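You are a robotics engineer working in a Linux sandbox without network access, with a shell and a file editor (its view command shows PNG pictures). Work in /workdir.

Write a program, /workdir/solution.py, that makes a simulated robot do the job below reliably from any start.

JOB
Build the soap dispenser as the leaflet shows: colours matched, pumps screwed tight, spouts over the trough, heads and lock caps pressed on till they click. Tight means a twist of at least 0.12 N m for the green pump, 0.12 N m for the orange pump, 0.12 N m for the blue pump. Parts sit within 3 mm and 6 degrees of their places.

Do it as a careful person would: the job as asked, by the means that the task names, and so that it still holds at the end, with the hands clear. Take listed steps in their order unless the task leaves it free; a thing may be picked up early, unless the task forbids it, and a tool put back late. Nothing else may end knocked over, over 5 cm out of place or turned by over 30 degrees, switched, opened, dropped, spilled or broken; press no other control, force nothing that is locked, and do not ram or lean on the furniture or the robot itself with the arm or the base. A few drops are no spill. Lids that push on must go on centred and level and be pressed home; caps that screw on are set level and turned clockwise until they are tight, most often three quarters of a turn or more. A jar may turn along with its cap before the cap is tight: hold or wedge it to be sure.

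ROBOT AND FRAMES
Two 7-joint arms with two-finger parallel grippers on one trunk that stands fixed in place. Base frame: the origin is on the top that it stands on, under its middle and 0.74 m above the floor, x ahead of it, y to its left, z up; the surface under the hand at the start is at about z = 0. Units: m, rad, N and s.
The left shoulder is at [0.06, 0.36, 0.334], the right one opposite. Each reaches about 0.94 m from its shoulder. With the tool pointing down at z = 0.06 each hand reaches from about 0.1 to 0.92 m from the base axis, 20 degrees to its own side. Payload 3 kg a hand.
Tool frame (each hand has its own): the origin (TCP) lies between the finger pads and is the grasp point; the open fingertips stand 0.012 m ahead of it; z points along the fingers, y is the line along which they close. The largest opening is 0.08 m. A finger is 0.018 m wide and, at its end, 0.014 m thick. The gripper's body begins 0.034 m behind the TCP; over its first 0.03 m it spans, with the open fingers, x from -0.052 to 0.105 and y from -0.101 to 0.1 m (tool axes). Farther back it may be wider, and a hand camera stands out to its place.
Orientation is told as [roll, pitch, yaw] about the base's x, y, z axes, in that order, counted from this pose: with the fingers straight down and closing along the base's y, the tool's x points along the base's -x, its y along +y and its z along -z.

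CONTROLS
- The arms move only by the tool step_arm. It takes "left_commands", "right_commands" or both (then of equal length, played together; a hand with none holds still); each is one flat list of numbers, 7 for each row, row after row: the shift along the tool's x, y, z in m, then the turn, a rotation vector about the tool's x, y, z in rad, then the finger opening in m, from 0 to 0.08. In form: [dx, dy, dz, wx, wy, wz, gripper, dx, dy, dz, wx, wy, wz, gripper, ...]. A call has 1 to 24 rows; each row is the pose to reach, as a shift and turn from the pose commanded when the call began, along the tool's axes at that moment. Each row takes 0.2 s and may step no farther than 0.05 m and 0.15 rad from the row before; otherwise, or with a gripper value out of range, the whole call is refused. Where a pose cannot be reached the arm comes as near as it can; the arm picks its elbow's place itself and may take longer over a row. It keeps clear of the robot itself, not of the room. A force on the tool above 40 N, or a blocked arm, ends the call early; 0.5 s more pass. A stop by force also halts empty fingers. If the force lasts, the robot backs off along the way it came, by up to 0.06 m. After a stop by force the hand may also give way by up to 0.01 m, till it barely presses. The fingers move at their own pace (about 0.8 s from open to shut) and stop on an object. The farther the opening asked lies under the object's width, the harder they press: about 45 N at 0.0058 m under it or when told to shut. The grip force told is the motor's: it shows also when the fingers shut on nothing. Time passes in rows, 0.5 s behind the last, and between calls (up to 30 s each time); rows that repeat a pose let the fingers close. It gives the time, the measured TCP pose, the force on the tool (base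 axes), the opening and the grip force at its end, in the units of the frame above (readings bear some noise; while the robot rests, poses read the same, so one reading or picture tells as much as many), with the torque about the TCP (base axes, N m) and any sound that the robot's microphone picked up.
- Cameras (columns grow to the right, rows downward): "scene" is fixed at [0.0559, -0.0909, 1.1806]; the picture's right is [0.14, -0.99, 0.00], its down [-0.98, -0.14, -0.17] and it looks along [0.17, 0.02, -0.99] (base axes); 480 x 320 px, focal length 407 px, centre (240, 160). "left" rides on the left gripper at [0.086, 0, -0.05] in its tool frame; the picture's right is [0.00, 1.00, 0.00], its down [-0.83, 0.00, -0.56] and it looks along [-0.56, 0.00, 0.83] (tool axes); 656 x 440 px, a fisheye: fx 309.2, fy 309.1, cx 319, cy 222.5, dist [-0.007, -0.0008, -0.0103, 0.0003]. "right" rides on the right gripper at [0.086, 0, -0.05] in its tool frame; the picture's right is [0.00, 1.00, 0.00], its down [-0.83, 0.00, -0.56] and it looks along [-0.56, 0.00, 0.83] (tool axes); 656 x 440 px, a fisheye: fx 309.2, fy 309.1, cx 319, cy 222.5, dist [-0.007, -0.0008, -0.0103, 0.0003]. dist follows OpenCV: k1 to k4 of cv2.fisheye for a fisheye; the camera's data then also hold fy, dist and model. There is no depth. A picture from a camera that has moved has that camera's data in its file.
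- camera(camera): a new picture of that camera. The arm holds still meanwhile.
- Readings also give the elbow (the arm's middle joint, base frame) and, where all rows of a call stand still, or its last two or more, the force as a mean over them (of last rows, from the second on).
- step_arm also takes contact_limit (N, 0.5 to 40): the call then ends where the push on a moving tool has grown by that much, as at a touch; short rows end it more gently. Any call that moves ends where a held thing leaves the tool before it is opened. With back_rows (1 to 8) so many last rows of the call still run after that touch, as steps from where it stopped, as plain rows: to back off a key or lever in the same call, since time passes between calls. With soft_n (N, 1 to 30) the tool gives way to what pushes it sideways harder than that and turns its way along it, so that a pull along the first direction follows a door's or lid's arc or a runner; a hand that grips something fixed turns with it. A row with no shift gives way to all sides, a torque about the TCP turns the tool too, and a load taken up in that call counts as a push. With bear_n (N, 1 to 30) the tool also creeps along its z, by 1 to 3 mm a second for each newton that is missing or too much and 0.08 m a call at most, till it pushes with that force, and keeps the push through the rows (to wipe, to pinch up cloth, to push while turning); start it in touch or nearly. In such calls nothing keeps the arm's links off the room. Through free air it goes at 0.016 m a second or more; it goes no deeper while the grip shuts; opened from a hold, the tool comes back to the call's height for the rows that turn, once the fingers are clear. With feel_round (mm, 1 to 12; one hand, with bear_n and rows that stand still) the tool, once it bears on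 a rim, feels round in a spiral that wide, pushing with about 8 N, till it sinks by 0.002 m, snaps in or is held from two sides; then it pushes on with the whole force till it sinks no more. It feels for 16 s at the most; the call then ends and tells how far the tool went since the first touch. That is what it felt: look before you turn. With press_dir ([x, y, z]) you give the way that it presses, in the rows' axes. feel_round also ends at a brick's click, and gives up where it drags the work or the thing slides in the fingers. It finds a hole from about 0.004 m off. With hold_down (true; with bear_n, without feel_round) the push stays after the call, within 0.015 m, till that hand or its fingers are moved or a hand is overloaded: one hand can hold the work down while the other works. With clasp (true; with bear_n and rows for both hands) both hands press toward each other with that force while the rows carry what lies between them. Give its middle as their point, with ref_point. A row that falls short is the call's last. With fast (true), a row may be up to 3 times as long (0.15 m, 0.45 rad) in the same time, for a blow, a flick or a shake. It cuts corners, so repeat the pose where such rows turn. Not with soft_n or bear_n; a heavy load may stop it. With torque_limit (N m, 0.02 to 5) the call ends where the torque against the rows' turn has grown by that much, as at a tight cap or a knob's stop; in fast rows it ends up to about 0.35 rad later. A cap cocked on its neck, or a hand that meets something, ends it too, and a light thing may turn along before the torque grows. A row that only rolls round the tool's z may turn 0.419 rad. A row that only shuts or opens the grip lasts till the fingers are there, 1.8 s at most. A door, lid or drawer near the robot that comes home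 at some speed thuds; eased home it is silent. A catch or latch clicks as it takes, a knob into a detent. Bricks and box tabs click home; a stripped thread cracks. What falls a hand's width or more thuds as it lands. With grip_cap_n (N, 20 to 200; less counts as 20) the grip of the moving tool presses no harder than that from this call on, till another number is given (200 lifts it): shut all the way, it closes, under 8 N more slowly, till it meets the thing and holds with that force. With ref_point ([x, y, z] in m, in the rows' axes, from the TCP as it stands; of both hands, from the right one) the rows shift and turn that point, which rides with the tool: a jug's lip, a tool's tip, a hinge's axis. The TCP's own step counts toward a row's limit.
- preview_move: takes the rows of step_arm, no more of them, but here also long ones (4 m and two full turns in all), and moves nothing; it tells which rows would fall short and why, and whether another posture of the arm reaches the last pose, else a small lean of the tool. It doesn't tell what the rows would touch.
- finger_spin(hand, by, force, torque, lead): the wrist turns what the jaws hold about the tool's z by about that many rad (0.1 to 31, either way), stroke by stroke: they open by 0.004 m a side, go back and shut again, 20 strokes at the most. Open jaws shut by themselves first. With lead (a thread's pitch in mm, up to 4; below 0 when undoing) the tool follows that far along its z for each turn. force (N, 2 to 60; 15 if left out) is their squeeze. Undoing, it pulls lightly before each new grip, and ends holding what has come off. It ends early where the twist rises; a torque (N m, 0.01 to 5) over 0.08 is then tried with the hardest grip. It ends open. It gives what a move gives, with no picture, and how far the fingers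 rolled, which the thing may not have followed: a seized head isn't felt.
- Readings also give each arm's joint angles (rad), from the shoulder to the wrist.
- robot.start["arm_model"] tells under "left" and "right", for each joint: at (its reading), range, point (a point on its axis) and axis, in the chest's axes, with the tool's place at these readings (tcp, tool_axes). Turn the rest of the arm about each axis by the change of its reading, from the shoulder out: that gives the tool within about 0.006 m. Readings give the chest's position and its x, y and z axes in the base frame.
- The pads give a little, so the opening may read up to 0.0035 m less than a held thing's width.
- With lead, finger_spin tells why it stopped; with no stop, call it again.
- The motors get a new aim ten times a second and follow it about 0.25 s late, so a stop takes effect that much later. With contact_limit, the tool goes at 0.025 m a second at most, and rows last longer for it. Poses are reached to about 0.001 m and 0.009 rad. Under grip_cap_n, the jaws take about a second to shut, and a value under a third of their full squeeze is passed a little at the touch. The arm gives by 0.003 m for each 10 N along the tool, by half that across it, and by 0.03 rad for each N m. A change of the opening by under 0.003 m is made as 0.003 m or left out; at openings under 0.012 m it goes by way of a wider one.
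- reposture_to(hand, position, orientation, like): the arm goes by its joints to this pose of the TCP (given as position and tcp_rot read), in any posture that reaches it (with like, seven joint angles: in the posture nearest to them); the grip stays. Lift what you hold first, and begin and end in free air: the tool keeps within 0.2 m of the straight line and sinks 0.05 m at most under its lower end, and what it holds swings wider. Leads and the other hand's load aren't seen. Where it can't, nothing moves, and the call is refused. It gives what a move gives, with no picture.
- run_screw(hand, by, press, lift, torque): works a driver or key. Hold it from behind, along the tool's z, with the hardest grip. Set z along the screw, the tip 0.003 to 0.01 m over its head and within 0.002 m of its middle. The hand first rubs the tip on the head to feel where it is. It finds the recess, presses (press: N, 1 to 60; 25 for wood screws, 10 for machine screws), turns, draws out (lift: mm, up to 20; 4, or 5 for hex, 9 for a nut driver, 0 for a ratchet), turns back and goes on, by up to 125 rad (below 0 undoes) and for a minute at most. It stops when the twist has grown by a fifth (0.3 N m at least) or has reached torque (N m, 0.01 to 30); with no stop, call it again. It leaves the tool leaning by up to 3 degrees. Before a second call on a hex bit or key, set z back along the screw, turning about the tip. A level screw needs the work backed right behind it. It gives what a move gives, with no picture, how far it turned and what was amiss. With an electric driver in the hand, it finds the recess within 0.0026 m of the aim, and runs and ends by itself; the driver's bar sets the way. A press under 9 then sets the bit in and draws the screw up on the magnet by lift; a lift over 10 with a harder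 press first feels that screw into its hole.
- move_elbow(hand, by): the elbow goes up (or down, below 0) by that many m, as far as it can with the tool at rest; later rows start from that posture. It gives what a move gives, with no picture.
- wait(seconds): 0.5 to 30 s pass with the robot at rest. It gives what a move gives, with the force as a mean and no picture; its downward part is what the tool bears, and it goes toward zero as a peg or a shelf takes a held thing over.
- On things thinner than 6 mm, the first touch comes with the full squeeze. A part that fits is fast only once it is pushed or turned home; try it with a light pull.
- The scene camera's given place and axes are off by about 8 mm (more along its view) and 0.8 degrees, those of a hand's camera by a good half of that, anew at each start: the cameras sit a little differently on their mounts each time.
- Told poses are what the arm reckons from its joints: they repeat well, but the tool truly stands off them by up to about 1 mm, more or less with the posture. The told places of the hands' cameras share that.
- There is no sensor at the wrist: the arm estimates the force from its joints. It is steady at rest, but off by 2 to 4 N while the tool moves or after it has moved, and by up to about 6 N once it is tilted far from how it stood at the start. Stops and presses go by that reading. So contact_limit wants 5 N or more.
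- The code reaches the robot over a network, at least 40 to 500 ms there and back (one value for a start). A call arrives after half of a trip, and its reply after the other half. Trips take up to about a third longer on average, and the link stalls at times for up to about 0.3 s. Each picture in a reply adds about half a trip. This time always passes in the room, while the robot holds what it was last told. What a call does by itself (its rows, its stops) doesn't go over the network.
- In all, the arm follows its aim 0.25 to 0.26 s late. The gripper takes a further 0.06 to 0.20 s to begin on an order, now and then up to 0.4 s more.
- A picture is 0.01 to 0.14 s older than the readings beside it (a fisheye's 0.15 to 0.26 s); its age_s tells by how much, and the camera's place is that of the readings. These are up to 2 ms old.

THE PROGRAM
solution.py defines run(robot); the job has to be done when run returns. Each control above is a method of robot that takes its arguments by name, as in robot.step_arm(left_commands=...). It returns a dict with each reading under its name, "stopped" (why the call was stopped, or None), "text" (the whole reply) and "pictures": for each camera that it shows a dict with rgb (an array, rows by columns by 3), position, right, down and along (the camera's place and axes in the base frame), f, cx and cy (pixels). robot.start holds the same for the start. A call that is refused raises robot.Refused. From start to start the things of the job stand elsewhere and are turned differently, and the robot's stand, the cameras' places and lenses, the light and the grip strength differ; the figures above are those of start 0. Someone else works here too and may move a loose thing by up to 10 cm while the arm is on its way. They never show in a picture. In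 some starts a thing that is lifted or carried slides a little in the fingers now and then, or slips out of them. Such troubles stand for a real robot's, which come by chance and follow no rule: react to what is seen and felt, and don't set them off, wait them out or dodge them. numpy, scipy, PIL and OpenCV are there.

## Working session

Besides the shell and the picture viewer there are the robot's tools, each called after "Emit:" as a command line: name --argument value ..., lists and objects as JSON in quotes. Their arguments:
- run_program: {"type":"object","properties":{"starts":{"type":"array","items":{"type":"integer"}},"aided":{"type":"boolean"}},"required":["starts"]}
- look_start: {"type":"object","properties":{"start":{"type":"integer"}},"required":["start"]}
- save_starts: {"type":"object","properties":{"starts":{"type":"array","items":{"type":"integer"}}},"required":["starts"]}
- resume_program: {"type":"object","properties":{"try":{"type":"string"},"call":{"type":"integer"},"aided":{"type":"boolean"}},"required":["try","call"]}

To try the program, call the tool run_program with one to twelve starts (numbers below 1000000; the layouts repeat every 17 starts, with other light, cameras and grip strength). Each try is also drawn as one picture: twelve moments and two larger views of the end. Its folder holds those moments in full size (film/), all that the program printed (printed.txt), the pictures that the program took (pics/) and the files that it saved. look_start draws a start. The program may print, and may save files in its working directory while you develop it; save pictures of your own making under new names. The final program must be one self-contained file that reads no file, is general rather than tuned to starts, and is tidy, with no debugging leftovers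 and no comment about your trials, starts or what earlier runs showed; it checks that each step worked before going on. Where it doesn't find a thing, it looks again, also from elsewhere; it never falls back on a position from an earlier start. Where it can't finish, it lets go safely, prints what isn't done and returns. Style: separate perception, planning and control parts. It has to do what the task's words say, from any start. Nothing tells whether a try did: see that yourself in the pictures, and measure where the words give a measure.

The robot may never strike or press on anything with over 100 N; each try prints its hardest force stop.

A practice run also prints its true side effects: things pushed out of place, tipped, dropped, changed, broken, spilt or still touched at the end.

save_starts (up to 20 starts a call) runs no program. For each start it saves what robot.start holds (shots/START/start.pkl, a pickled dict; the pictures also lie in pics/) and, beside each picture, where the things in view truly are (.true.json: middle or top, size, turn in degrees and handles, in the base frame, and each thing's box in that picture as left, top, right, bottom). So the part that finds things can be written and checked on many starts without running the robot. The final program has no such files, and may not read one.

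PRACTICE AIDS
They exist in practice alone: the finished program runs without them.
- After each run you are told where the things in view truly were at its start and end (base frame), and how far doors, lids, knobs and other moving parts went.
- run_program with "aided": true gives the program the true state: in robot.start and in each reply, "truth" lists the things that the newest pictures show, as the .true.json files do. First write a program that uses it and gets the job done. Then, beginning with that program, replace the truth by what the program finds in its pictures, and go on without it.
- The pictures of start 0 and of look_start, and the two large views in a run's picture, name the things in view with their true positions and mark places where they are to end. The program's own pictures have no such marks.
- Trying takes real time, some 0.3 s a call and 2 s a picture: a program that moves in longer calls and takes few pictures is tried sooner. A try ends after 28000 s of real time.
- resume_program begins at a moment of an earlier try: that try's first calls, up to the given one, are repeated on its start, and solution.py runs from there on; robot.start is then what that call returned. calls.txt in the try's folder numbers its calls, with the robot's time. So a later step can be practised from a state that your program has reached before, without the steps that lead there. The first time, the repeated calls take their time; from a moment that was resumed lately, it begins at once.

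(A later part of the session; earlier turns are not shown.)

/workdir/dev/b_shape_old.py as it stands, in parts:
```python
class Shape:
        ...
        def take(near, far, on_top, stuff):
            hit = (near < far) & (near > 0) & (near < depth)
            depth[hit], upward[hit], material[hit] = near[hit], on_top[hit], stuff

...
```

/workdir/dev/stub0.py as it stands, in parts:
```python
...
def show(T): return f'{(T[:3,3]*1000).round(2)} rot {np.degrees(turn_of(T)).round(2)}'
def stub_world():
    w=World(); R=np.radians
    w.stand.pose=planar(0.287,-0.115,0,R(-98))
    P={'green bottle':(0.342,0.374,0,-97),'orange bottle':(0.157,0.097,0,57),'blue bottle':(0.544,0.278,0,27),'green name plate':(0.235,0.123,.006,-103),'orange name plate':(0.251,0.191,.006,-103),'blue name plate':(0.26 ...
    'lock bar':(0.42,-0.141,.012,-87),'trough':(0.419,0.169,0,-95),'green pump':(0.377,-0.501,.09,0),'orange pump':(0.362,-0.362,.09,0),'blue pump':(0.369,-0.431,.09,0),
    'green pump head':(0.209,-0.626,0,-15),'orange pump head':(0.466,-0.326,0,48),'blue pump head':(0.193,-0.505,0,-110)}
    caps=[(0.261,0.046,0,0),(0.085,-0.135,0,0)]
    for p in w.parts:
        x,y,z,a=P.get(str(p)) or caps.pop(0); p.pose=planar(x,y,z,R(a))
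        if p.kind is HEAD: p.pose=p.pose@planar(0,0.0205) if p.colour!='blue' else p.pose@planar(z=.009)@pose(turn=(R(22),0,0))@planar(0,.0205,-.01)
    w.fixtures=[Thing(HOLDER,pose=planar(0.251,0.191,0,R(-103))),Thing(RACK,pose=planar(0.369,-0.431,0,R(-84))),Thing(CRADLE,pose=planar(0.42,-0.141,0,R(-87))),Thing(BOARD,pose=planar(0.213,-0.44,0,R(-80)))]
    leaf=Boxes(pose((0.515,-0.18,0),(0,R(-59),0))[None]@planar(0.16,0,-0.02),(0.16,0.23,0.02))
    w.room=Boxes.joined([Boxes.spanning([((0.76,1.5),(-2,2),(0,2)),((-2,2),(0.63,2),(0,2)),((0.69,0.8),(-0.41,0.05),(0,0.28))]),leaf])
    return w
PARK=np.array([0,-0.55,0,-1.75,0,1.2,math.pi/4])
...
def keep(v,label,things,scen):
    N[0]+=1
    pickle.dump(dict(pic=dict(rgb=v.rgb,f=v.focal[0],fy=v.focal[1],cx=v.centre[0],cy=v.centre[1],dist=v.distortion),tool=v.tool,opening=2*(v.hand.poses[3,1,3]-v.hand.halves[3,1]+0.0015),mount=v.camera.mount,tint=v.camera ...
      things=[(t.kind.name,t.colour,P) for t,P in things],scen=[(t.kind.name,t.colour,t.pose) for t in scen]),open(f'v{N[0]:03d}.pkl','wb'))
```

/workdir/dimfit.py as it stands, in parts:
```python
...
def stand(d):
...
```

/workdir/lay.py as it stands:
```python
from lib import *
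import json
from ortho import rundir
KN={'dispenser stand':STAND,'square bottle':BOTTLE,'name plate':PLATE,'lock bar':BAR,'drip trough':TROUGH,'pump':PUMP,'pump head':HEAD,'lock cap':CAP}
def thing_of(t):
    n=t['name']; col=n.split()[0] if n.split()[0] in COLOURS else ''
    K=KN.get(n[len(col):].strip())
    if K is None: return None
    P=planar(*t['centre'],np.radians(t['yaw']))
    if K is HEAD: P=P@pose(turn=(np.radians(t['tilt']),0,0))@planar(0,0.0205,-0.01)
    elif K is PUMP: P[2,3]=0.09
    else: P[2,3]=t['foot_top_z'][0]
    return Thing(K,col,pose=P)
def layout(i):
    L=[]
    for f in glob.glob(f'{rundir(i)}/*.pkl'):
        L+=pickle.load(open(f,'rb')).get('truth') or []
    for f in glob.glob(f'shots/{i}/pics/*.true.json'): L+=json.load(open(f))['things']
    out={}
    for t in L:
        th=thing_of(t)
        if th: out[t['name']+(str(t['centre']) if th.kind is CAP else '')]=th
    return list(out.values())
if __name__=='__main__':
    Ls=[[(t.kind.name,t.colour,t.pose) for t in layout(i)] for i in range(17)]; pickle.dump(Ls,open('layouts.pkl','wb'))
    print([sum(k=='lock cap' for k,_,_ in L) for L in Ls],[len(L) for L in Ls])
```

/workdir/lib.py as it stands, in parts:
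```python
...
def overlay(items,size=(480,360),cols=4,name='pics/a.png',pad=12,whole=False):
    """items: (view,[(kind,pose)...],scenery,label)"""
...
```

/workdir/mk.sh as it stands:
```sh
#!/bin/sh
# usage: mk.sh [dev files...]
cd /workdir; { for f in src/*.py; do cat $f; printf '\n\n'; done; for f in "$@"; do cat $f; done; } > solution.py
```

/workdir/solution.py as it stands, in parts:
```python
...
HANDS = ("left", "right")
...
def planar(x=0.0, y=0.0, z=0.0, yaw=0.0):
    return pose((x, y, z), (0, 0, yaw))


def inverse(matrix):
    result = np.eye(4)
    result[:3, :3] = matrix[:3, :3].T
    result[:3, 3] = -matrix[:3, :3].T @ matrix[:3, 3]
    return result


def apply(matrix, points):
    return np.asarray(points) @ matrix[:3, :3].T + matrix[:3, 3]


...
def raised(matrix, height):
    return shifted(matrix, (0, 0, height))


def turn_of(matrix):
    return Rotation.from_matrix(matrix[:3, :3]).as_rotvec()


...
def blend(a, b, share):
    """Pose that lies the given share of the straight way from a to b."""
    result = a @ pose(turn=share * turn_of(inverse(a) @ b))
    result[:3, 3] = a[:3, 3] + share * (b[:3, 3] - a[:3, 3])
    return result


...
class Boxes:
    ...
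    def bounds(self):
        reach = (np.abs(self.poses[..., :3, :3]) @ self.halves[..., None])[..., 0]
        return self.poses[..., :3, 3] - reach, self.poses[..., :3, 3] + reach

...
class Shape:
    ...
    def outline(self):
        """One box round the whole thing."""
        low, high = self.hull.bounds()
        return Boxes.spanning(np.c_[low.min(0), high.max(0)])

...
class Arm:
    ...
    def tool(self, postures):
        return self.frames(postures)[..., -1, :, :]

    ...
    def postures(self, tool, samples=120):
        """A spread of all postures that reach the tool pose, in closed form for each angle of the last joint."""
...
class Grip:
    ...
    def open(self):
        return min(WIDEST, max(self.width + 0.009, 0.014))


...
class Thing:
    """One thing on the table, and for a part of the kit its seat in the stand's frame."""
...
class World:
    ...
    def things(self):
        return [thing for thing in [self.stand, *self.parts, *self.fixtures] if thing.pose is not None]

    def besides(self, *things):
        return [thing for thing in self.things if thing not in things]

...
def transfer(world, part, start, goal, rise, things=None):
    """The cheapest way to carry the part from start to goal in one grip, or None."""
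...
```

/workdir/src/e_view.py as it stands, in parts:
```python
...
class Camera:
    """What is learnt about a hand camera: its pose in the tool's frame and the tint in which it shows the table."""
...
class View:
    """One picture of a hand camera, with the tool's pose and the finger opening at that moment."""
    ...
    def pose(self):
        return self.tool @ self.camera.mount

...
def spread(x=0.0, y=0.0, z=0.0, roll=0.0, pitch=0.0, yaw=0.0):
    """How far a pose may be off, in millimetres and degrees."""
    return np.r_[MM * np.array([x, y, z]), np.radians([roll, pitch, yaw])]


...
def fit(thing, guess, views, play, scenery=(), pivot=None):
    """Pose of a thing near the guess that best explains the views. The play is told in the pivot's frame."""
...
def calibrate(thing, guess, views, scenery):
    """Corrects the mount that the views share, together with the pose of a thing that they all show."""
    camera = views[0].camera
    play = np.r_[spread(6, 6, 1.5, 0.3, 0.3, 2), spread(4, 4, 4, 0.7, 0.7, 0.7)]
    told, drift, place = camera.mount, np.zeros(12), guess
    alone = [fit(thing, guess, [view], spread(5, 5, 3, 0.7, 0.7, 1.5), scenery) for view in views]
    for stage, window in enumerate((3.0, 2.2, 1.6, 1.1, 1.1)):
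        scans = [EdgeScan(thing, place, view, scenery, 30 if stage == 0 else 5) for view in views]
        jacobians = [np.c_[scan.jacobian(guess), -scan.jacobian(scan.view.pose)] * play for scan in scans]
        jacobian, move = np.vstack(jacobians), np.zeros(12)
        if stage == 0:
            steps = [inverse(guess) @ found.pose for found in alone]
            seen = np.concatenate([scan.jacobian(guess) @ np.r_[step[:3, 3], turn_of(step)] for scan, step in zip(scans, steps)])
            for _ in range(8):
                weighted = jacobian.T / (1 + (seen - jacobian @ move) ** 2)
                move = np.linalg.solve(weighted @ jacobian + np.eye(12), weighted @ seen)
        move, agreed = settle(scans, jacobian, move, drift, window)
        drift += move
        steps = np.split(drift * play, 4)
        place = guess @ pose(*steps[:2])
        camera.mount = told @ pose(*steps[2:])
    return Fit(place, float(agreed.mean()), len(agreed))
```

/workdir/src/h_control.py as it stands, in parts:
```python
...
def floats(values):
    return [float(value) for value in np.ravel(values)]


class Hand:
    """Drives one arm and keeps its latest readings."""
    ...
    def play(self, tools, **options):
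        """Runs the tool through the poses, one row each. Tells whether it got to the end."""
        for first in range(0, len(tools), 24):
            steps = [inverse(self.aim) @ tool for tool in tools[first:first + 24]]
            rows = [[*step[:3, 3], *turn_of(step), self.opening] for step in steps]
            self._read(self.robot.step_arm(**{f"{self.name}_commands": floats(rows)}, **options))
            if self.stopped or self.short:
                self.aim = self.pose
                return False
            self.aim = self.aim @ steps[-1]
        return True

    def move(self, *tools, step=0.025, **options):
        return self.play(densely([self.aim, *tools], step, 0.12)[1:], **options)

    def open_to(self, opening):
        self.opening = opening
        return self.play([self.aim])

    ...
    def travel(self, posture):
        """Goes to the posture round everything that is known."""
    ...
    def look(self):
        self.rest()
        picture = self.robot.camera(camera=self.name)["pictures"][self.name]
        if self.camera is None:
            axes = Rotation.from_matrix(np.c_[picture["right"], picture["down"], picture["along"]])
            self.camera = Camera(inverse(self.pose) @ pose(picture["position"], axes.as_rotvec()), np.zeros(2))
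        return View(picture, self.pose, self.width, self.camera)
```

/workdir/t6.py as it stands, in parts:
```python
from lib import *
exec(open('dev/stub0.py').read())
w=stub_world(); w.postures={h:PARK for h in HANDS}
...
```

```bash
cd /workdir; cat runs/011_start0/printed.txt
```

```text
calib left 12 [ 286.48 -114.74   -0.05] rot [ -0.12   0.07 -97.49] 0.8792742498255408 [  4.43  -0.42 -10.16] rot [-0.28  0.3  -0.2 ]
    [-0.24  0.12 -0.08] rot [0.1  0.07 0.04] 0.81
    [ 0.12 -0.12  0.13] rot [-0.1   0.07 -0.04] 0.96
    [-0.06  0.12 -0.39] rot [ 0.17 -0.01  0.05] 0.87
    [-0.19  0.23 -0.03] rot [-0.01  0.07 -0.02] 0.95
    [ 0.03 -0.25  0.23] rot [-0.04  0.11 -0.05] 0.81
    [ 0.1   0.13 -0.11] rot [ 0.05 -0.1   0.01] 0.96
    [ 0.19  0.25 -0.05] rot [ 0.2  -0.    0.06] 0.74
    [-0.07  0.15 -0.01] rot [ 0.05 -0.13  0.07] 0.94
    [ 0.16 -0.18  0.08] rot [-0.28  0.08  0.02] 0.92
    [ 0.23 -0.07 -0.14] rot [ 0.02 -0.12 -0.02] 0.96
    [-0.15  0.08 -0.55] rot [-0.05 -0.1  -0.09] 0.86
    [0.02 0.03 0.27] rot [ 0.07 -0.02 -0.02] 0.96
calib right 8 [ 286.47 -114.36    0.15] rot [ -0.16   0.03 -97.91] 0.8552322163433275 [0.7  0.65 1.75] rot [-0.47  0.37  0.45]
    [-0.09  0.06  0.19] rot [-0.06  0.01  0.04] 0.93
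    [ 0.   -0.09  0.13] rot [-0.03  0.01 -0.05] 0.95
    [-0.19 -0.12 -0.21] rot [-0.07  0.02 -0.1 ] 0.75
    [-0.01  0.12 -0.18] rot [ 0.04  0.02 -0.02] 0.95
    [ 0.02  0.23 -0.14] rot [ 0.32 -0.11  0.09] 0.71
    [ 0.06 -0.01  0.07] rot [-0.2   0.06  0.01] 0.87
    [ 0.18  0.01 -0.39] rot [ 0.04 -0.09 -0.14] 0.79
    [0.07 0.02 0.18] rot [ 0.02 -0.04  0.06] 0.96
[0.4 0.4 0.1 0.  0.  5. ]
move [-0.2 -0.   0.3 -0.1  0.6 -0.8]
rest [-0.2 -0.2  0.1  0.9 -1.4 -0.9]
  fix [-0.2 -0.2  0.1  0.9 -1.4 -0.9] [ 0.2 -1.7  2.6]
  fix [ 0.6  0.   0.1  0.9 -1.4 -0.9] [ 0.1 -1.4  2.5]
  fix [-0.2  0.6  0.   0.9  0.6 -0.8] [-0.4 -2.   2.6]
  fix [-0.  -0.5  0.1  0.9 -1.4 -0.9] [-0.3 -1.9  2. ]
  down [ 0.3 -0.5 -0.3 -0.1  0.6 -0.8]
  down [-0.   0.1 -0.6 -0.1  0.6 -0.8]
move [-0.4 -0.1 -0.3  3.2  1.2 -2.4]
rest [-0.3 -0.  -0.   3.2  1.2 -2.4]
  fix [ 0.2 -0.1  0.1 -4.8 -0.8 -2.4] [ 0.3 -2.   0.9]
  fix [ 0.2 -0.1  0.3  3.2  1.3  7.6] [ 0.3 -1.3  1. ]
  fix [ 0.2 -0.1  0.2  3.2  1.2 -2.4] [ 0.4 -0.9  1.1]
  fix [-0.1  0.8 -1.1 -4.8 -0.8 -2.4] [-0.1 -1.4  0.4]
  down [-0.5  0.7 -0.2 -4.8  1.2 -2.4]
  down [-0.9  0.7 -0.5 -4.8 -0.8 -2.4]
move [ 0.4 -0.3  0.4  0.   0.8  1.7]
rest [ 0.4  0.  -0.1  0.   0.8  1.7]
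  fix [-0.6 -0.4  0.   0.   0.8  1.7] [ 0.3 -0.2  1.9]
  fix [ 0.3  1.  -0.1  0.   0.8  1.7] [ 1.4 -1.   2. ]
  fix [ 0.5 -0.3 -0.1 -1.  -1.4 -7.2] [ 1.3 -0.4  2.3]
  fix [-0.6 -0.3  0.  -1.   0.8  1.7] [1.3 0.  3. ]
  down [-0.6 -0.4  0.2 -1.   0.8  1.7]
  down [-0.8 -0.2  0.1 -1.   0.8  1.7]
move [ 0.3  0.5  0.   0.8 -0.9 -4.1]
rest [ 0.1  0.5 -0.1  0.6 -1.   2.9]
  fix [ 0.2 -0.3 -0.1  0.9 -0.9 -6.1] [0.9 0.3 1.7]
  fix [ 0.2 -0.3 -0.1  0.6 -1.   2.9] [0.2 0.5 2. ]
  fix [-0.   0.6  0.1  0.6 -1.   2.9] [0.8 0.5 1.8]
  fix [-1.  -0.2  0.2  0.9 -0.9 -6.1] [0.6 0.3 2. ]
  down [-0.7 -0.4  0.4  0.9  1.1 -6. ]
  down [-0.7 -0.5  0.1  0.8 -0.9 -4.1]
x+ [-0.7 -0.5  0.1  0.8 -0.9 -4.1]
x+ [ 0.1 -0.3  0.2  0.9 -0.9 -6.1]
x+ [ 0.  -0.4  0.2  0.8 -0.9 -4.1]
x+ [ 0.  -0.4  0.2  0.8 -0.9 -4.1]
x+ [ 1.2 -0.4  0.3  0.8 -0.9 -4.1]
x+ [ 1.1 -0.4  0.2  0.8 -0.9 -4.1]
x+ [ 1.1 -0.4  0.2  0.8 -0.9 -4.1]
x+ [ 1.1 -0.4  0.2  0.8 -0.9 -4.1]
x- [ 0.3 -0.4  1.8  0.8 -0.9 -4.1]
Traceback (most recent call last):
  File "solution.py", line 1190, in run
    for k in range(8): H.move(H.aim@pose((-0.0002,0,0))); print('x-',err(H,raised(T2,-0.01)))
                       ~~~~~~^^^^^^^^^^^^^^^^^^^^^^^^^^^
  File "solution.py", line 1086, in move
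    return self.play(densely([self.aim, *tools], step, 0.12)[1:], **options)
                     ~~~~~~~^^^^^^^^^^^^^^^^^^^^^^^^^^^^^^^^
  File "solution.py", line 944, in densely
    dense += [blend(a, b, share) for share in np.arange(1, count + 1) / count]
              ~~~~~^^^^^^^^^^^^^
  File "solution.py", line 85, in blend
    result = a @ pose(turn=share * turn_of(inverse(a) @ b))
                                   ~~~~~~~^^^^^^^^^^^^^^^^
  File "solution.py", line 60, in turn_of
    return Rotation.from_matrix(matrix[:3, :3]).as_rotvec()
           ~~~~~~~~~~~~~~~~~~~~^^^^^^^^^^^^^^^^
  File "scipy/spatial/transform/_rotation.pyx", line 1143, in scipy.spatial.transform._rotation.Rotation.from_matrix
ValueError: Non-positive determinant (left-handed or null coordinate frame) in rotation matrix 0: [[  4738.802  -2216.234 -14507.355]
 [ -2216.234   1036.484   6784.773]
 [-14507.355   6784.773  44412.776]].
```

```bash
cd /workdir; python - <<'EOF'
import pickle,numpy as np
s=open('src/h_control.py').read()
s=s.replace("            self.aim = self.aim @ steps[-1]\n","            self.aim = self.aim @ pose(steps[-1][:3, 3], turn_of(steps[-1]))\n")
open('src/h_control.py','w').write(s)
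s=open('src/e_view.py').read()
s=s.replace("spread(4, 4, 4, 0.7, 0.7, 0.7)]","spread(5, 5, 10, 0.7, 0.7, 0.7)]").replace("spread(5, 5, 3, 0.7, 0.7, 1.5)","spread(6, 6, 7, 0.7, 0.7, 1.5)")
open('src/e_view.py','w').write(s)
c,S=pickle.load(open('runs/011_start0/cal.pkl','rb'))
s=open('dev/stub0.py').read().replace("(0.085,-0.135,0,0)","(0.096,-0.141,0,0)").replace("planar(0.287,-0.115,0,R(-98))","planar(0.2865,-0.1146,0,R(-97.7))")
s+="CAL={"+",".join(f"'{h}':Camera(np.array({m.tolist()}),np.array({t.tolist()}))" for h,(m,t) in c.items())+"}\n"
open('dev/stub0.py','w').write(s)
EOF
cat > dev/e9.py <<'EOF'
def miss(H,tool,pts):
    return np.linalg.norm((apply(H.pose,pts)-apply(tool,pts))[:,:2],axis=1).max()
def steer(H,tool,pts,tol=0.0003):
    H.move(tool); out=[]
    for k in range(6):
        m=miss(H,tool,pts); out.append(round(m*1000,2))
        if m<tol: break
        D=tool@inverse(H.pose); D=blend(H.aim,D@H.aim,0.6); H.move(D)
    print('   steer',out)
def pick(w,HS,p,T):
    H=HS[T.hand]
    for o in HS.values():
        if o is not H and np.abs(w.postures[o.name]-PARK).max()>0.1: o.travel(PARK)
    H.travel(T.take.posture); H.open_to(0.08); v=H.look(); sc=w.besides(p)
    f=fit(p,T.take.place,[v],spread(2,2,0.5,0,0,1.5*(p.kind.turns<9)),sc); keep(v,f'pre {p}',[(p,f.pose)],sc)
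    print('  pre',show(inverse(T.take.place)@f.pose),round(f.support,2),f.count)
    D=f.pose@inverse(T.take.place); tools=[D@t for t in T.take.tools]
    H.open_to(T.grip.open); H.move(tools[1]); ok=H.move(tools[0],contact_limit=8)
    H.opening=0; H.play([H.aim]); print('  grip',ok,H.width,H.force,show(inverse(tools[0])@H.pose))
    H.part=p; H.held=inverse(T.grip.tool); H.move(tools[1],step=0.01); H.move(tools[2]); print('  lifted',H.stopped,H.width,H.force)
    return H
def measure(w,H,p,target,label):
    v=H.look(); sc=w.besides(p)
    f=fit(p,H.pose@H.held,[v],spread(1.0,0.4,0.5,0.3,0.7,0.3),sc,pivot=H.pose); D=f.pose@inverse(H.pose@H.held)
    print('  inhand',show(inverse(H.pose)@D@H.pose),round(f.support,2),f.count); p.pose=f.pose
    g=fit(target,target.pose,[v],spread(1,1,1,0.2,0.2,0.3*(target.kind.turns<9)),w.besides(target))
    print('  target',show(inverse(target.pose)@g.pose),round(g.support,2),g.count); keep(v,f'{label} {p}',[(p,f.pose),(target,g.pose)],w.besides(target,p))
    return inverse(H.pose)@f.pose,g.pose
def put(w,H,p,T,goal,target):
    H.travel(T.leave.posture); rel=inverse(target.pose)@T.leave.place
    held,tp=measure(w,H,p,target,'hover'); tool=tp@rel@inverse(held)
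    H.move(raised(tool,p.kind.entry+0.012)); 
    held,tp=measure(w,H,p,target,'near'); tool=tp@rel@inverse(held); H.held=held
    lo,hi=p.kind.shape.outline.bounds(); pts=apply(held,[(lo[0,0],0,0),(hi[0,0],0,0)])
    steer(H,raised(tool,p.kind.entry+0.002),pts)
    ok=H.move(raised(H.aim,-p.kind.entry-0.005),step=0.004,contact_limit=8)
    print('  down',ok,show(inverse(tp@rel)@H.pose@held),H.force,H.torque,'|',H.text.split('\n')[0][:200])
    return tp@rel,tool
def feel(H,goal,n=12):
    H.play([H.aim]*3,bear_n=n,feel_round=3,press_dir=floats(-H.aim[2,:3])); H.aim=H.pose
    print('  feel',show(inverse(goal)@H.pose@H.held),H.force,'|',H.text)
def release(w,H,p,T,place):
    H.open_to(T.grip.open); H.part=None; p.pose=place
    D=H.aim@inverse(T.leave.tools[0]); H.move(*[D@t for t in T.leave.tools[1:]])
def install(w,HS,p,goal=None,last=True):
    seat=goal is None; goal=w.stand.pose@p.seat if seat else goal
    T=transfer(w,p,p.pose,goal,p.kind.entry); print('==',p,T.hand,round(T.grip.cost,2))
    H=pick(w,HS,p,T); g,tool=put(w,H,p,T,goal,w.stand)
    if (H.pose@H.held)[2,3]-g[2,3]>0.002: feel(H,g)
    release(w,H,p,T,goal); p.seated=seat
    v=H.look(); f=fit(p,goal,[v],spread(1,1,1,1,1,1),w.besides(p)); keep(v,f'done {p}',[(p,f.pose)],w.besides(p)); print('  done',show(inverse(goal)@f.pose),round(f.support,2))
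def begin(robot):
    w=stub_world(); HS={h:Hand(robot,w,h) for h in HANDS}
    for h,H in HS.items(): H.camera=CAL[h]
    return w,HS
def run(robot):
    w,HS=begin(robot)
    L=HS['left']; L.move(raised(L.aim,0.1))
    for H in HS.values(): H.travel(PARK)
    for p in w.parts[:4]: install(w,HS,p)
    install(w,HS,w.parts[7],goal=planar(0.44,0.10,0,1.6))
    for p in w.parts[4:8]: install(w,HS,p)
    for H in HS.values(): H.travel(PARK)
EOF
sed -i 's/install(w,HS,w.parts\[7\],goal=planar(0.44,0.10,0,1.6))/install(w,HS,w.parts[7],goal=planar(0.40,0.16,0,1.6))/' dev/e9.py
./mk.sh dev/stub0.py dev/e9.py; cat > sv.py <<'EOF'
from lib import *
KINDS={k.name:k for k in globals().values() if isinstance(k,Kind)}
def load(f):
    d=pickle.load(open(f,'rb')); v=View(d['pic'],d['tool'],d['opening'],Camera(d['mount'],d['tint'])); v.label=d['label']
    v.things=[Thing(KINDS[k],c,pose=P) for k,c,P in d['things']]; v.scen=[Thing(KINDS[k],c,pose=P) for k,c,P in d['scen'] if k in KINDS]; return v
if __name__=='__main__':
    run=glob.glob(f'runs/{sys.argv[1]}*')[0]; mode=sys.argv[2]; pats=sys.argv[3:]; it=[]
    for f in sorted(glob.glob(run+'/v*.pkl')):
        lab=f[-7:-4]+' '+pickle.load(open(f,'rb'))['label']
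        if any(p in lab for p in pats):
            v=load(f); it.append((v,[(t,t.pose) for t in (v.things if mode=='w' else v.things[:1])],v.scen+v.things,lab))
    overlay(it,(640,430) if mode=='w' else (380,300),3 if mode=='w' else 5,whole=mode=='w',pad=20)
EOF
```

```text
(no output)
```

Emit:
run_program --starts '[0]' --aided true

```text
start 0: the program ran to its end; ended at 317 s after 262 calls; force stops 2, the hardest at 40 N; side effects: none; picture: runs/012_start0/film.png
truly, at the start (base frame, m): dispenser stand middle [0.287, -0.115, 0.054], turned -98.0 degrees; green square bottle middle [0.342, 0.374, 0.051], turned -97.0 degrees; green name plate middle [0.235, 0.123, 0.022], turned -103.0 degrees; orange square bottle middle [0.157, 0.097, 0.051], turned 57.0 degrees; orange name plate middle [0.251, 0.191, 0.022], turned -103.0 degrees; blue square bottle middle [0.544, 0.278, 0.051], turned 27.0 degrees; blue name plate middle [0.267, 0.259, 0.022], turned -103.0 degrees; lock bar middle [0.42, -0.141, 0.015], turned -87.0 degrees; drip trough middle [0.419, 0.169, 0.009], turned -95.0 degrees; green pump middle [0.377, -0.501, 0.076], turned -84.0 degrees; green pump head middle [0.209, -0.626, 0.01], turned -15.0 degrees; orange pump middle [0.362, -0.362, 0.076], turned -84.0 degrees; orange pump head middle [0.466, -0.326, 0.01], turned 48.0 degrees; blue pump middle [0.369, -0.431, 0.076], turned -84.0 degrees; blue pump head middle [0.193, -0.505, 0.009], turned -110.0 degrees; lock cap middle [0.261, 0.046, 0.01], turned 110.0 degrees
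truly, at the end (base frame, m): dispenser stand middle [0.285, -0.114, 0.054], turned -97.0 degrees; green square bottle middle [0.32, -0.053, 0.061], turned -97.0 degrees; green name plate middle [0.284, -0.048, 0.026], turned 82.0 degrees; orange square bottle middle [0.312, -0.118, 0.061], turned -7.0 degrees; orange name plate middle [0.276, -0.113, 0.026], turned -97.0 degrees; blue square bottle middle [0.303, -0.183, 0.061], turned -97.0 degrees; blue name plate middle [0.267, -0.179, 0.026], turned 83.0 degrees; lock bar middle [0.312, -0.119, 0.095], turned -97.0 degrees; drip trough middle [0.249, -0.109, 0.019], turned -97.0 degrees; green pump middle [0.377, -0.501, 0.076], turned -84.0 degrees; green pump head middle [0.209, -0.626, 0.01], turned -15.0 degrees; orange pump middle [0.362, -0.362, 0.076], turned -84.0 degrees; orange pump head middle [0.466, -0.326, 0.01], turned 48.0 degrees; blue pump middle [0.369, -0.431, 0.076], turned -84.0 degrees; blue pump head middle [0.193, -0.505, 0.009], turned -110.0 degrees; lock cap middle [0.261, 0.046, 0.01], turned 110.0 degrees
ot [-0.08 -0.59 -0.26] 0.75
== blue bottle right 0.39
  pre [ 0.89 -1.01 -0.45] rot [ 0.    0.   -0.55] 0.48 247
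  grip True 0.0461 [ 0.8 -2.8  2.7] [-0.59  0.69 -0.19] rot [-0.13  0.01  0.06]
  lifted None 0.0461 [ 1.1 -1.5  2.2]
  inhand [-0.44  0.   -0.13] rot [0.01 0.69 0.05] 0.53 221
  target [0.02 0.03 0.74] rot [-0.09 -0.04  0.01] 0.88 268
  inhand [ 0.56  0.08 -0.53] rot [0.02 0.36 0.03] 0.61 218
  target [-0.4   0.03  0.81] rot [ 0.13  0.14 -0.13] 0.84 119
   steer [np.float64(1.13), np.float64(0.9), np.float64(1.01), np.float64(0.68), np.float64(0.72), np.float64(1.4)]
  down False [-0.03  0.36  0.83] rot [ 0.22  0.17 -0.34] [ 1.5 -1.   2.9] [0.14 0.2  0.03] | clock: 257.7
  done [-0.06  0.24  1.13] rot [ 0.36 -0.08 -0.52] 0.68
== lock bar right 0.0
  pre [0.24 0.16 1.04] rot [0.   0.   0.15] 0.95 262
  grip True 0.0451 [ 1.8 -2.1  1.4] [ 0.14 -0.06  0.14] rot [0.23 0.   0.04]
  lifted None 0.0451 [-0.2  0.   0. ]
  inhand [-0.13  0.31 -0.2 ] rot [-0.05  0.3   0.09] 0.82 208
  target [-0.2  -0.44  0.19] rot [-0.01 -0.   -0.05] 0.68 19
  inhand [-0.04  0.37 -0.32] rot [-0.12  0.45  0.16] 0.75 209
  target [ 0.38 -0.9  -0.6 ] rot [-0.03 -0.09 -0.18] 0.87 15
   steer [np.float64(0.61), np.float64(0.58), np.float64(1.02), np.float64(0.76), np.float64(0.72), np.float64(0.94)]
  down False [ 0.57 -0.37  3.73] rot [0.04 0.07 0.34] [-0.2 -0.9  4.7] [-0.04  0.01 -0.02] | clock: 291.3
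  feel [-0.81  1.05  2.83] rot [-0.03  0.36  0.8 ] [1.  0.3 7.2] | clock: 308.5
left_position: [0.3812, 0.3599, 0.6552]
left_tcp_rot: [0.0, 0.002, 0.002]
left_contact_force: [1.3, 0.1, 1.5]
left_mean force: [1.25, 0.05, 1.41]
left_torque: [0.03, 0.13, 0.02]
left_gripper_width: 0.08
left_gripper_force: 0.0
left_joint angles: [0.0, -0.55, 0.0, 1.751, 0.0, 1.943, 0.002]
left_elbow: [-0.0349, 0.3601, 0.6469]
right_position: [0.3112, -0.119, 0.1047]
right_tcp_rot: [-0.002, 0.0, 1.45]
right_contact_force: [1.0, 0.3, 7.2]
right_mean force: [0.13, -0.91, 7.94]
right_torque: [0.29, 0.22, -0.31]
right_gripper_width: 0.0451
right_gripper_force: 45.4
right_joint angles: [0.801, -0.049, -0.038, 2.889, -0.009, 0.302, -0.679]
right_elbow: [0.109, -0.314, 0.6541]
right joints allow a turn about the tool's z of: [2.793, -2.967]
the right tool went since the first touch: [-0.0017, -0.0008, -0.001]
chest position: [0.0002, -0.0001, 0.3342]
chest axes: [[1.0, 0.0, 0.0], [0.0, 1.0, 0.0], [0.0, 0.0, 1.0]]
stops so far: 2, the hardest at 40 N
  done [ 0.73 -1.53  2.9 ] rot [ 0.02 -0.13  0.66] 0.97
```

```bash
cd /workdir; cat runs/012_start0/printed.txt | cut -c1-420
```

```text
== green name plate right 0.79
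  pre [0.17 0.47 0.01] rot [0. 0. 0.] 0.92 64
  grip True 0.003 [ 2.  -0.1  2.1] [ 0.13  0.07 -0.04] rot [ 0.17  0.02 -0.1 ]
  lifted None 0.003 [ 0.3 -0.3  1.2]
  inhand [-0.64  0.2  -0.25] rot [-0.01  0.01  0.04] 0.57 35
  target [-0.5  -0.23  0.76] rot [-0.05  0.14 -0.18] 0.85 317
  inhand [-0.63  0.03 -0.26] rot [-0.01 -0.08  0.  ] 0.69 35
  target [-0.33 -0.44  0.17] rot [ 0.17  0.15 -0.17] 0.79 244
   steer [np.float64(0.7), np.float64(0.57), np.float64(0.56), np.float64(0.41), np.float64(0.49), np.float64(0.34)]
  down False [0.5  0.19 0.6 ] rot [-0.06  0.14  0.  ] [ 0.2 -1.6  2.7] [0.1  0.03 0.03] | clock: 39.0
  done [ 0.36 -0.16  0.33] rot [ 0.11  0.07 -0.46] 0.51
== orange name plate right 0.0
  pre [0.66 0.96 0.07] rot [0.   0.   0.19] 0.8 106
  grip True 0.003 [ 1.4 -0.5  2.1] [-0.15  0.45  0.17] rot [-0.11  0.11  0.07]
  lifted None 0.003 [ 1.3 -1.   1.4]
  inhand [-0.32 -0.06 -0.07] rot [-0.1  -0.18 -0.05] 0.47 66
  target [-0.58 -0.26  0.36] rot [-0.14  0.06 -0.14] 0.88 525
  inhand [-0.29 -0.02 -0.13] rot [-0.09 -0.08 -0.03] 0.5 66
  target [-0.6  -0.15  0.21] rot [-0.1   0.03 -0.11] 0.77 492
   steer [np.float64(0.3), np.float64(0.59), np.float64(0.17)]
  down False [ 0.78 -0.56  1.6 ] rot [0.16 0.06 0.18] [ 1.9 -1.1  2.2] [0.15 0.15 0.06] | clock: 69.8
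  done [-0.71  0.03  0.91] rot [-0.55 -0.32  0.14] 0.54
== blue name plate right 0.39
  pre [-1.12 -0.77 -0.06] rot [ 0.    0.   -0.18] 0.67 86
  grip True 0.0029 [ 0.2 -0.5  2.5] [-0.4   0.1  -0.25] rot [-0.03  0.01  0.12]
  lifted None 0.0029 [ 1.8 -1.7  0.6]
  inhand [-0.25 -0.19 -0.07] rot [-0.16 -0.35 -0.08] 0.53 62
  target [-0.22  0.13  0.55] rot [-0.06  0.05 -0.15] 0.86 408
  inhand [-0.08  0.3  -0.1 ] rot [-0.04 -0.18  0.06] 0.63 62
  target [-0.23 -0.14  0.6 ] rot [-0.14  0.13 -0.03] 0.75 300
   steer [np.float64(0.64), np.float64(0.76), np.float64(0.51), np.float64(0.87), np.float64(0.51), np.float64(0.61)]
  down False [0.06 0.09 1.18] rot [-0.01 -0.03 -0.09] [ 0.9 -1.6  0. ] [0.27 0.03 0.09] | clock: 104.5
  done [-0.16 -0.94  0.43] rot [0.57 0.14 0.03] 0.74
== trough right 0.39
  pre [-0.81 -0.14  0.08] rot [ 0.    0.   -0.57] 0.9 290
  grip True 0.0019 [ 0.9 -0.6  0.2] [-0.1   0.16  0.18] rot [-0.15  0.07  0.14]
  lifted None 0.0019 [-1.2 -0.9  0.2]
  inhand [-0.14  0.08 -0.27] rot [-0.08  0.11  0.29] 0.69 141
  target [-0.39 -0.01 -0.07] rot [ 0.03  0.05 -0.25] 0.92 309
  inhand [-0.15  0.13 -0.29] rot [-0.07  0.09  0.28] 0.67 141
  target [-0.7   0.19  0.29] rot [-0.1   0.1  -0.18] 0.81 305
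   steer [np.float64(0.4), np.float64(0.46), np.float64(0.07)]
  down False [-0.42 -0.29  1.27] rot [ 0.1  -0.2  -0.02] [ 1.8 -1.8  0.3] [0.29 0.28 0.1 ] | clock: 133.1
  done [-0.73  0.16  1.36] rot [0.24 0.1  0.01] 0.83
== lock bar right 0.0
  pre [-0.    0.32  0.76] rot [ 0.    0.   -0.08] 0.95 261
  grip True 0.0451 [-0.2  0.3  4.5] [0.18 0.09 0.26] rot [-0.   -0.11 -0.07]
  lifted None 0.0451 [ 1.3 -0.7 -2. ]
  inhand [0.23 0.15 0.11] rot [-0.03 -0.01  0.06] 0.83 206
  target [0. 0. 0.] rot [0. 0. 0.] 0.0 0
  inhand [-0.01  0.12  0.12] rot [-0.04  0.03  0.06] 0.82 207
  target [0. 0. 0.] rot [0. 0. 0.] 0.0 0
   steer [np.float64(0.55), np.float64(0.55), np.float64(1.07), np.float64(1.24), np.float64(0.73), np.float64(0.73)]
  down False [0.98 0.03 0.68] rot [0.16 0.14 0.28] [-0.4  0.9  1.7] [ 0.07 -0.05  0.06] | clock: 162.6
  done [0.   0.13 1.13] rot [0.13 0.06 0.22] 0.97
== green bottle right 0.0
  pre [ 1.81  0.45 -0.26] rot [0.   0.   0.68] 0.64 278
  grip True 0.0461 [ 0.5 -1.7  3. ] [-0.45  0.02  0.14] rot [ 0.11 -0.11  0.2 ]
  lifted None 0.0461 [ 0.5 -1.  -0.3]
  inhand [0.33 0.15 0.37] rot [-0.33 -0.11  0.08] 0.55 197
  target [-0.49 -0.52 -0.63] rot [ 0.03  0.02 -0.09] 0.77 366
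  inhand [ 0.41 -0.02  0.37] rot [ 0.12 -0.09  0.07] 0.47 198
  target [-0.4  -0.67  0.34] rot [-0.07 -0.02 -0.08] 0.77 210
   steer [np.float64(0.48), np.float64(0.28)]
  down False [ 0.77 -0.14  0.16] rot [ 0.04 -0.12  0.22] [ 0.6 -0.2  3.2] [ 0.18 -0.02  0.19] | clock: 192.0
  done [ 0.71 -0.57  1.44] rot [-0.04 -0.53  0.38] 0.7
== orange bottle right 0.0
  pre [ 1.04  0.1  -0.53] rot [0.   0.   0.21] 0.59 276
  grip True 0.0461 [1.4 0.8 1.2] [ 0.03 -0.75 -0.23] rot [-0.11 -0.    0.25]
  lifted None 0.0461 [ 1.9 -1.8  1.4]
  inhand [-0.8   0.08  1.01] rot [-0.33  0.02  0.03] 0.51 202
  target [-0.15 -0.14  0.38] rot [-0.13 -0.1  -0.22] 0.81 338
  inhand [-0.37 -0.12  0.85] rot [-0.05 -0.18  0.04] 0.55 201
  target [-0.33 -0.47  0.25] rot [-0.11 -0.08 -0.08] 0.73 202
   steer [np.float64(0.28)]
  down False [ 0.58 -0.07  0.36] rot [ 0.16  0.03 -0.05] [ 0.5 -1.8  0.6] [ 0.23 -0.04  0.17] | clock: 221.4
  done [ 0.66 -1.04  1.4 ] rot [-0.08 -0.59 -0.26] 0.75
== blue bottle right 0.39
  pre [ 0.89 -1.01 -0.45] rot [ 0.    0.   -0.55] 0.48 247
  grip True 0.0461 [ 0.8 -2.8  2.7] [-0.59  0.69 -0.19] rot [-0.13  0.01  0.06]
  lifted None 0.0461 [ 1.1 -1.5  2.2]
  inhand [-0.44  0.   -0.13] rot [0.01 0.69 0.05] 0.53 221
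  target [0.02 0.03 0.74] rot [-0.09 -0.04  0.01] 0.88 268
  inhand [ 0.56  0.08 -0.53] rot [0.02 0.36 0.03] 0.61 218
  target [-0.4   0.03  0.81] rot [ 0.13  0.14 -0.13] 0.84 119
   steer [np.float64(1.13), np.float64(0.9), np.float64(1.01), np.float64(0.68), np.float64(0.72), np.float64(1.4)]
  down False [-0.03  0.36  0.83] rot [ 0.22  0.17 -0.34] [ 1.5 -1.   2.9] [0.14 0.2  0.03] | clock: 257.7
  done [-0.06  0.24  1.13] rot [ 0.36 -0.08 -0.52] 0.68
== lock bar right 0.0
  pre [0.24 0.16 1.04] rot [0.   0.   0.15] 0.95 262
  grip True 0.0451 [ 1.8 -2.1  1.4] [ 0.14 -0.06  0.14] rot [0.23 0.   0.04]
  lifted None 0.0451 [-0.2  0.   0. ]
  inhand [-0.13  0.31 -0.2 ] rot [-0.05  0.3   0.09] 0.82 208
  target [-0.2  -0.44  0.19] rot [-0.01 -0.   -0.05] 0.68 19
  inhand [-0.04  0.37 -0.32] rot [-0.12  0.45  0.16] 0.75 209
  target [ 0.38 -0.9  -0.6 ] rot [-0.03 -0.09 -0.18] 0.87 15
   steer [np.float64(0.61), np.float64(0.58), np.float64(1.02), np.float64(0.76), np.float64(0.72), np.float64(0.94)]
  down False [ 0.57 -0.37  3.73] rot [0.04 0.07 0.34] [-0.2 -0.9  4.7] [-0.04  0.01 -0.02] | clock: 291.3
  feel [-0.81  1.05  2.83] rot [-0.03  0.36  0.8 ] [1.  0.3 7.2] | clock: 308.5
left_position: [0.3812, 0.3599, 0.6552]
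left_tcp_rot: [0.0, 0.002, 0.002]
left_contact_force: [1.3, 0.1, 1.5]
left_mean force: [1.25, 0.05, 1.41]
left_torque: [0.03, 0.13, 0.02]
left_gripper_width: 0.08
left_gripper_force: 0.0
left_joint angles: [0.0, -0.55, 0.0, 1.751, 0.0, 1.943, 0.002]
left_elbow: [-0.0349, 0.3601, 0.6469]
right_position: [0.3112, -0.119, 0.1047]
right_tcp_rot: [-0.002, 0.0, 1.45]
right_contact_force: [1.0, 0.3, 7.2]
right_mean force: [0.13, -0.91, 7.94]
right_torque: [0.29, 0.22, -0.31]
right_gripper_width: 0.0451
right_gripper_force: 45.4
right_joint angles: [0.801, -0.049, -0.038, 2.889, -0.009, 0.302, -0.679]
right_elbow: [0.109, -0.314, 0.6541]
right joints allow a turn about the tool's z of: [2.793, -2.967]
the right tool went since the first touch: [-0.0017, -0.0008, -0.001]
chest position: [0.0002, -0.0001, 0.3342]
chest axes: [[1.0, 0.0, 0.0], [0.0, 1.0, 0.0], [0.0, 0.0, 1.0]]
stops so far: 2, the hardest at 40 N
  done [ 0.73 -1.53  2.9 ] rot [ 0.02 -0.13  0.66] 0.97
```

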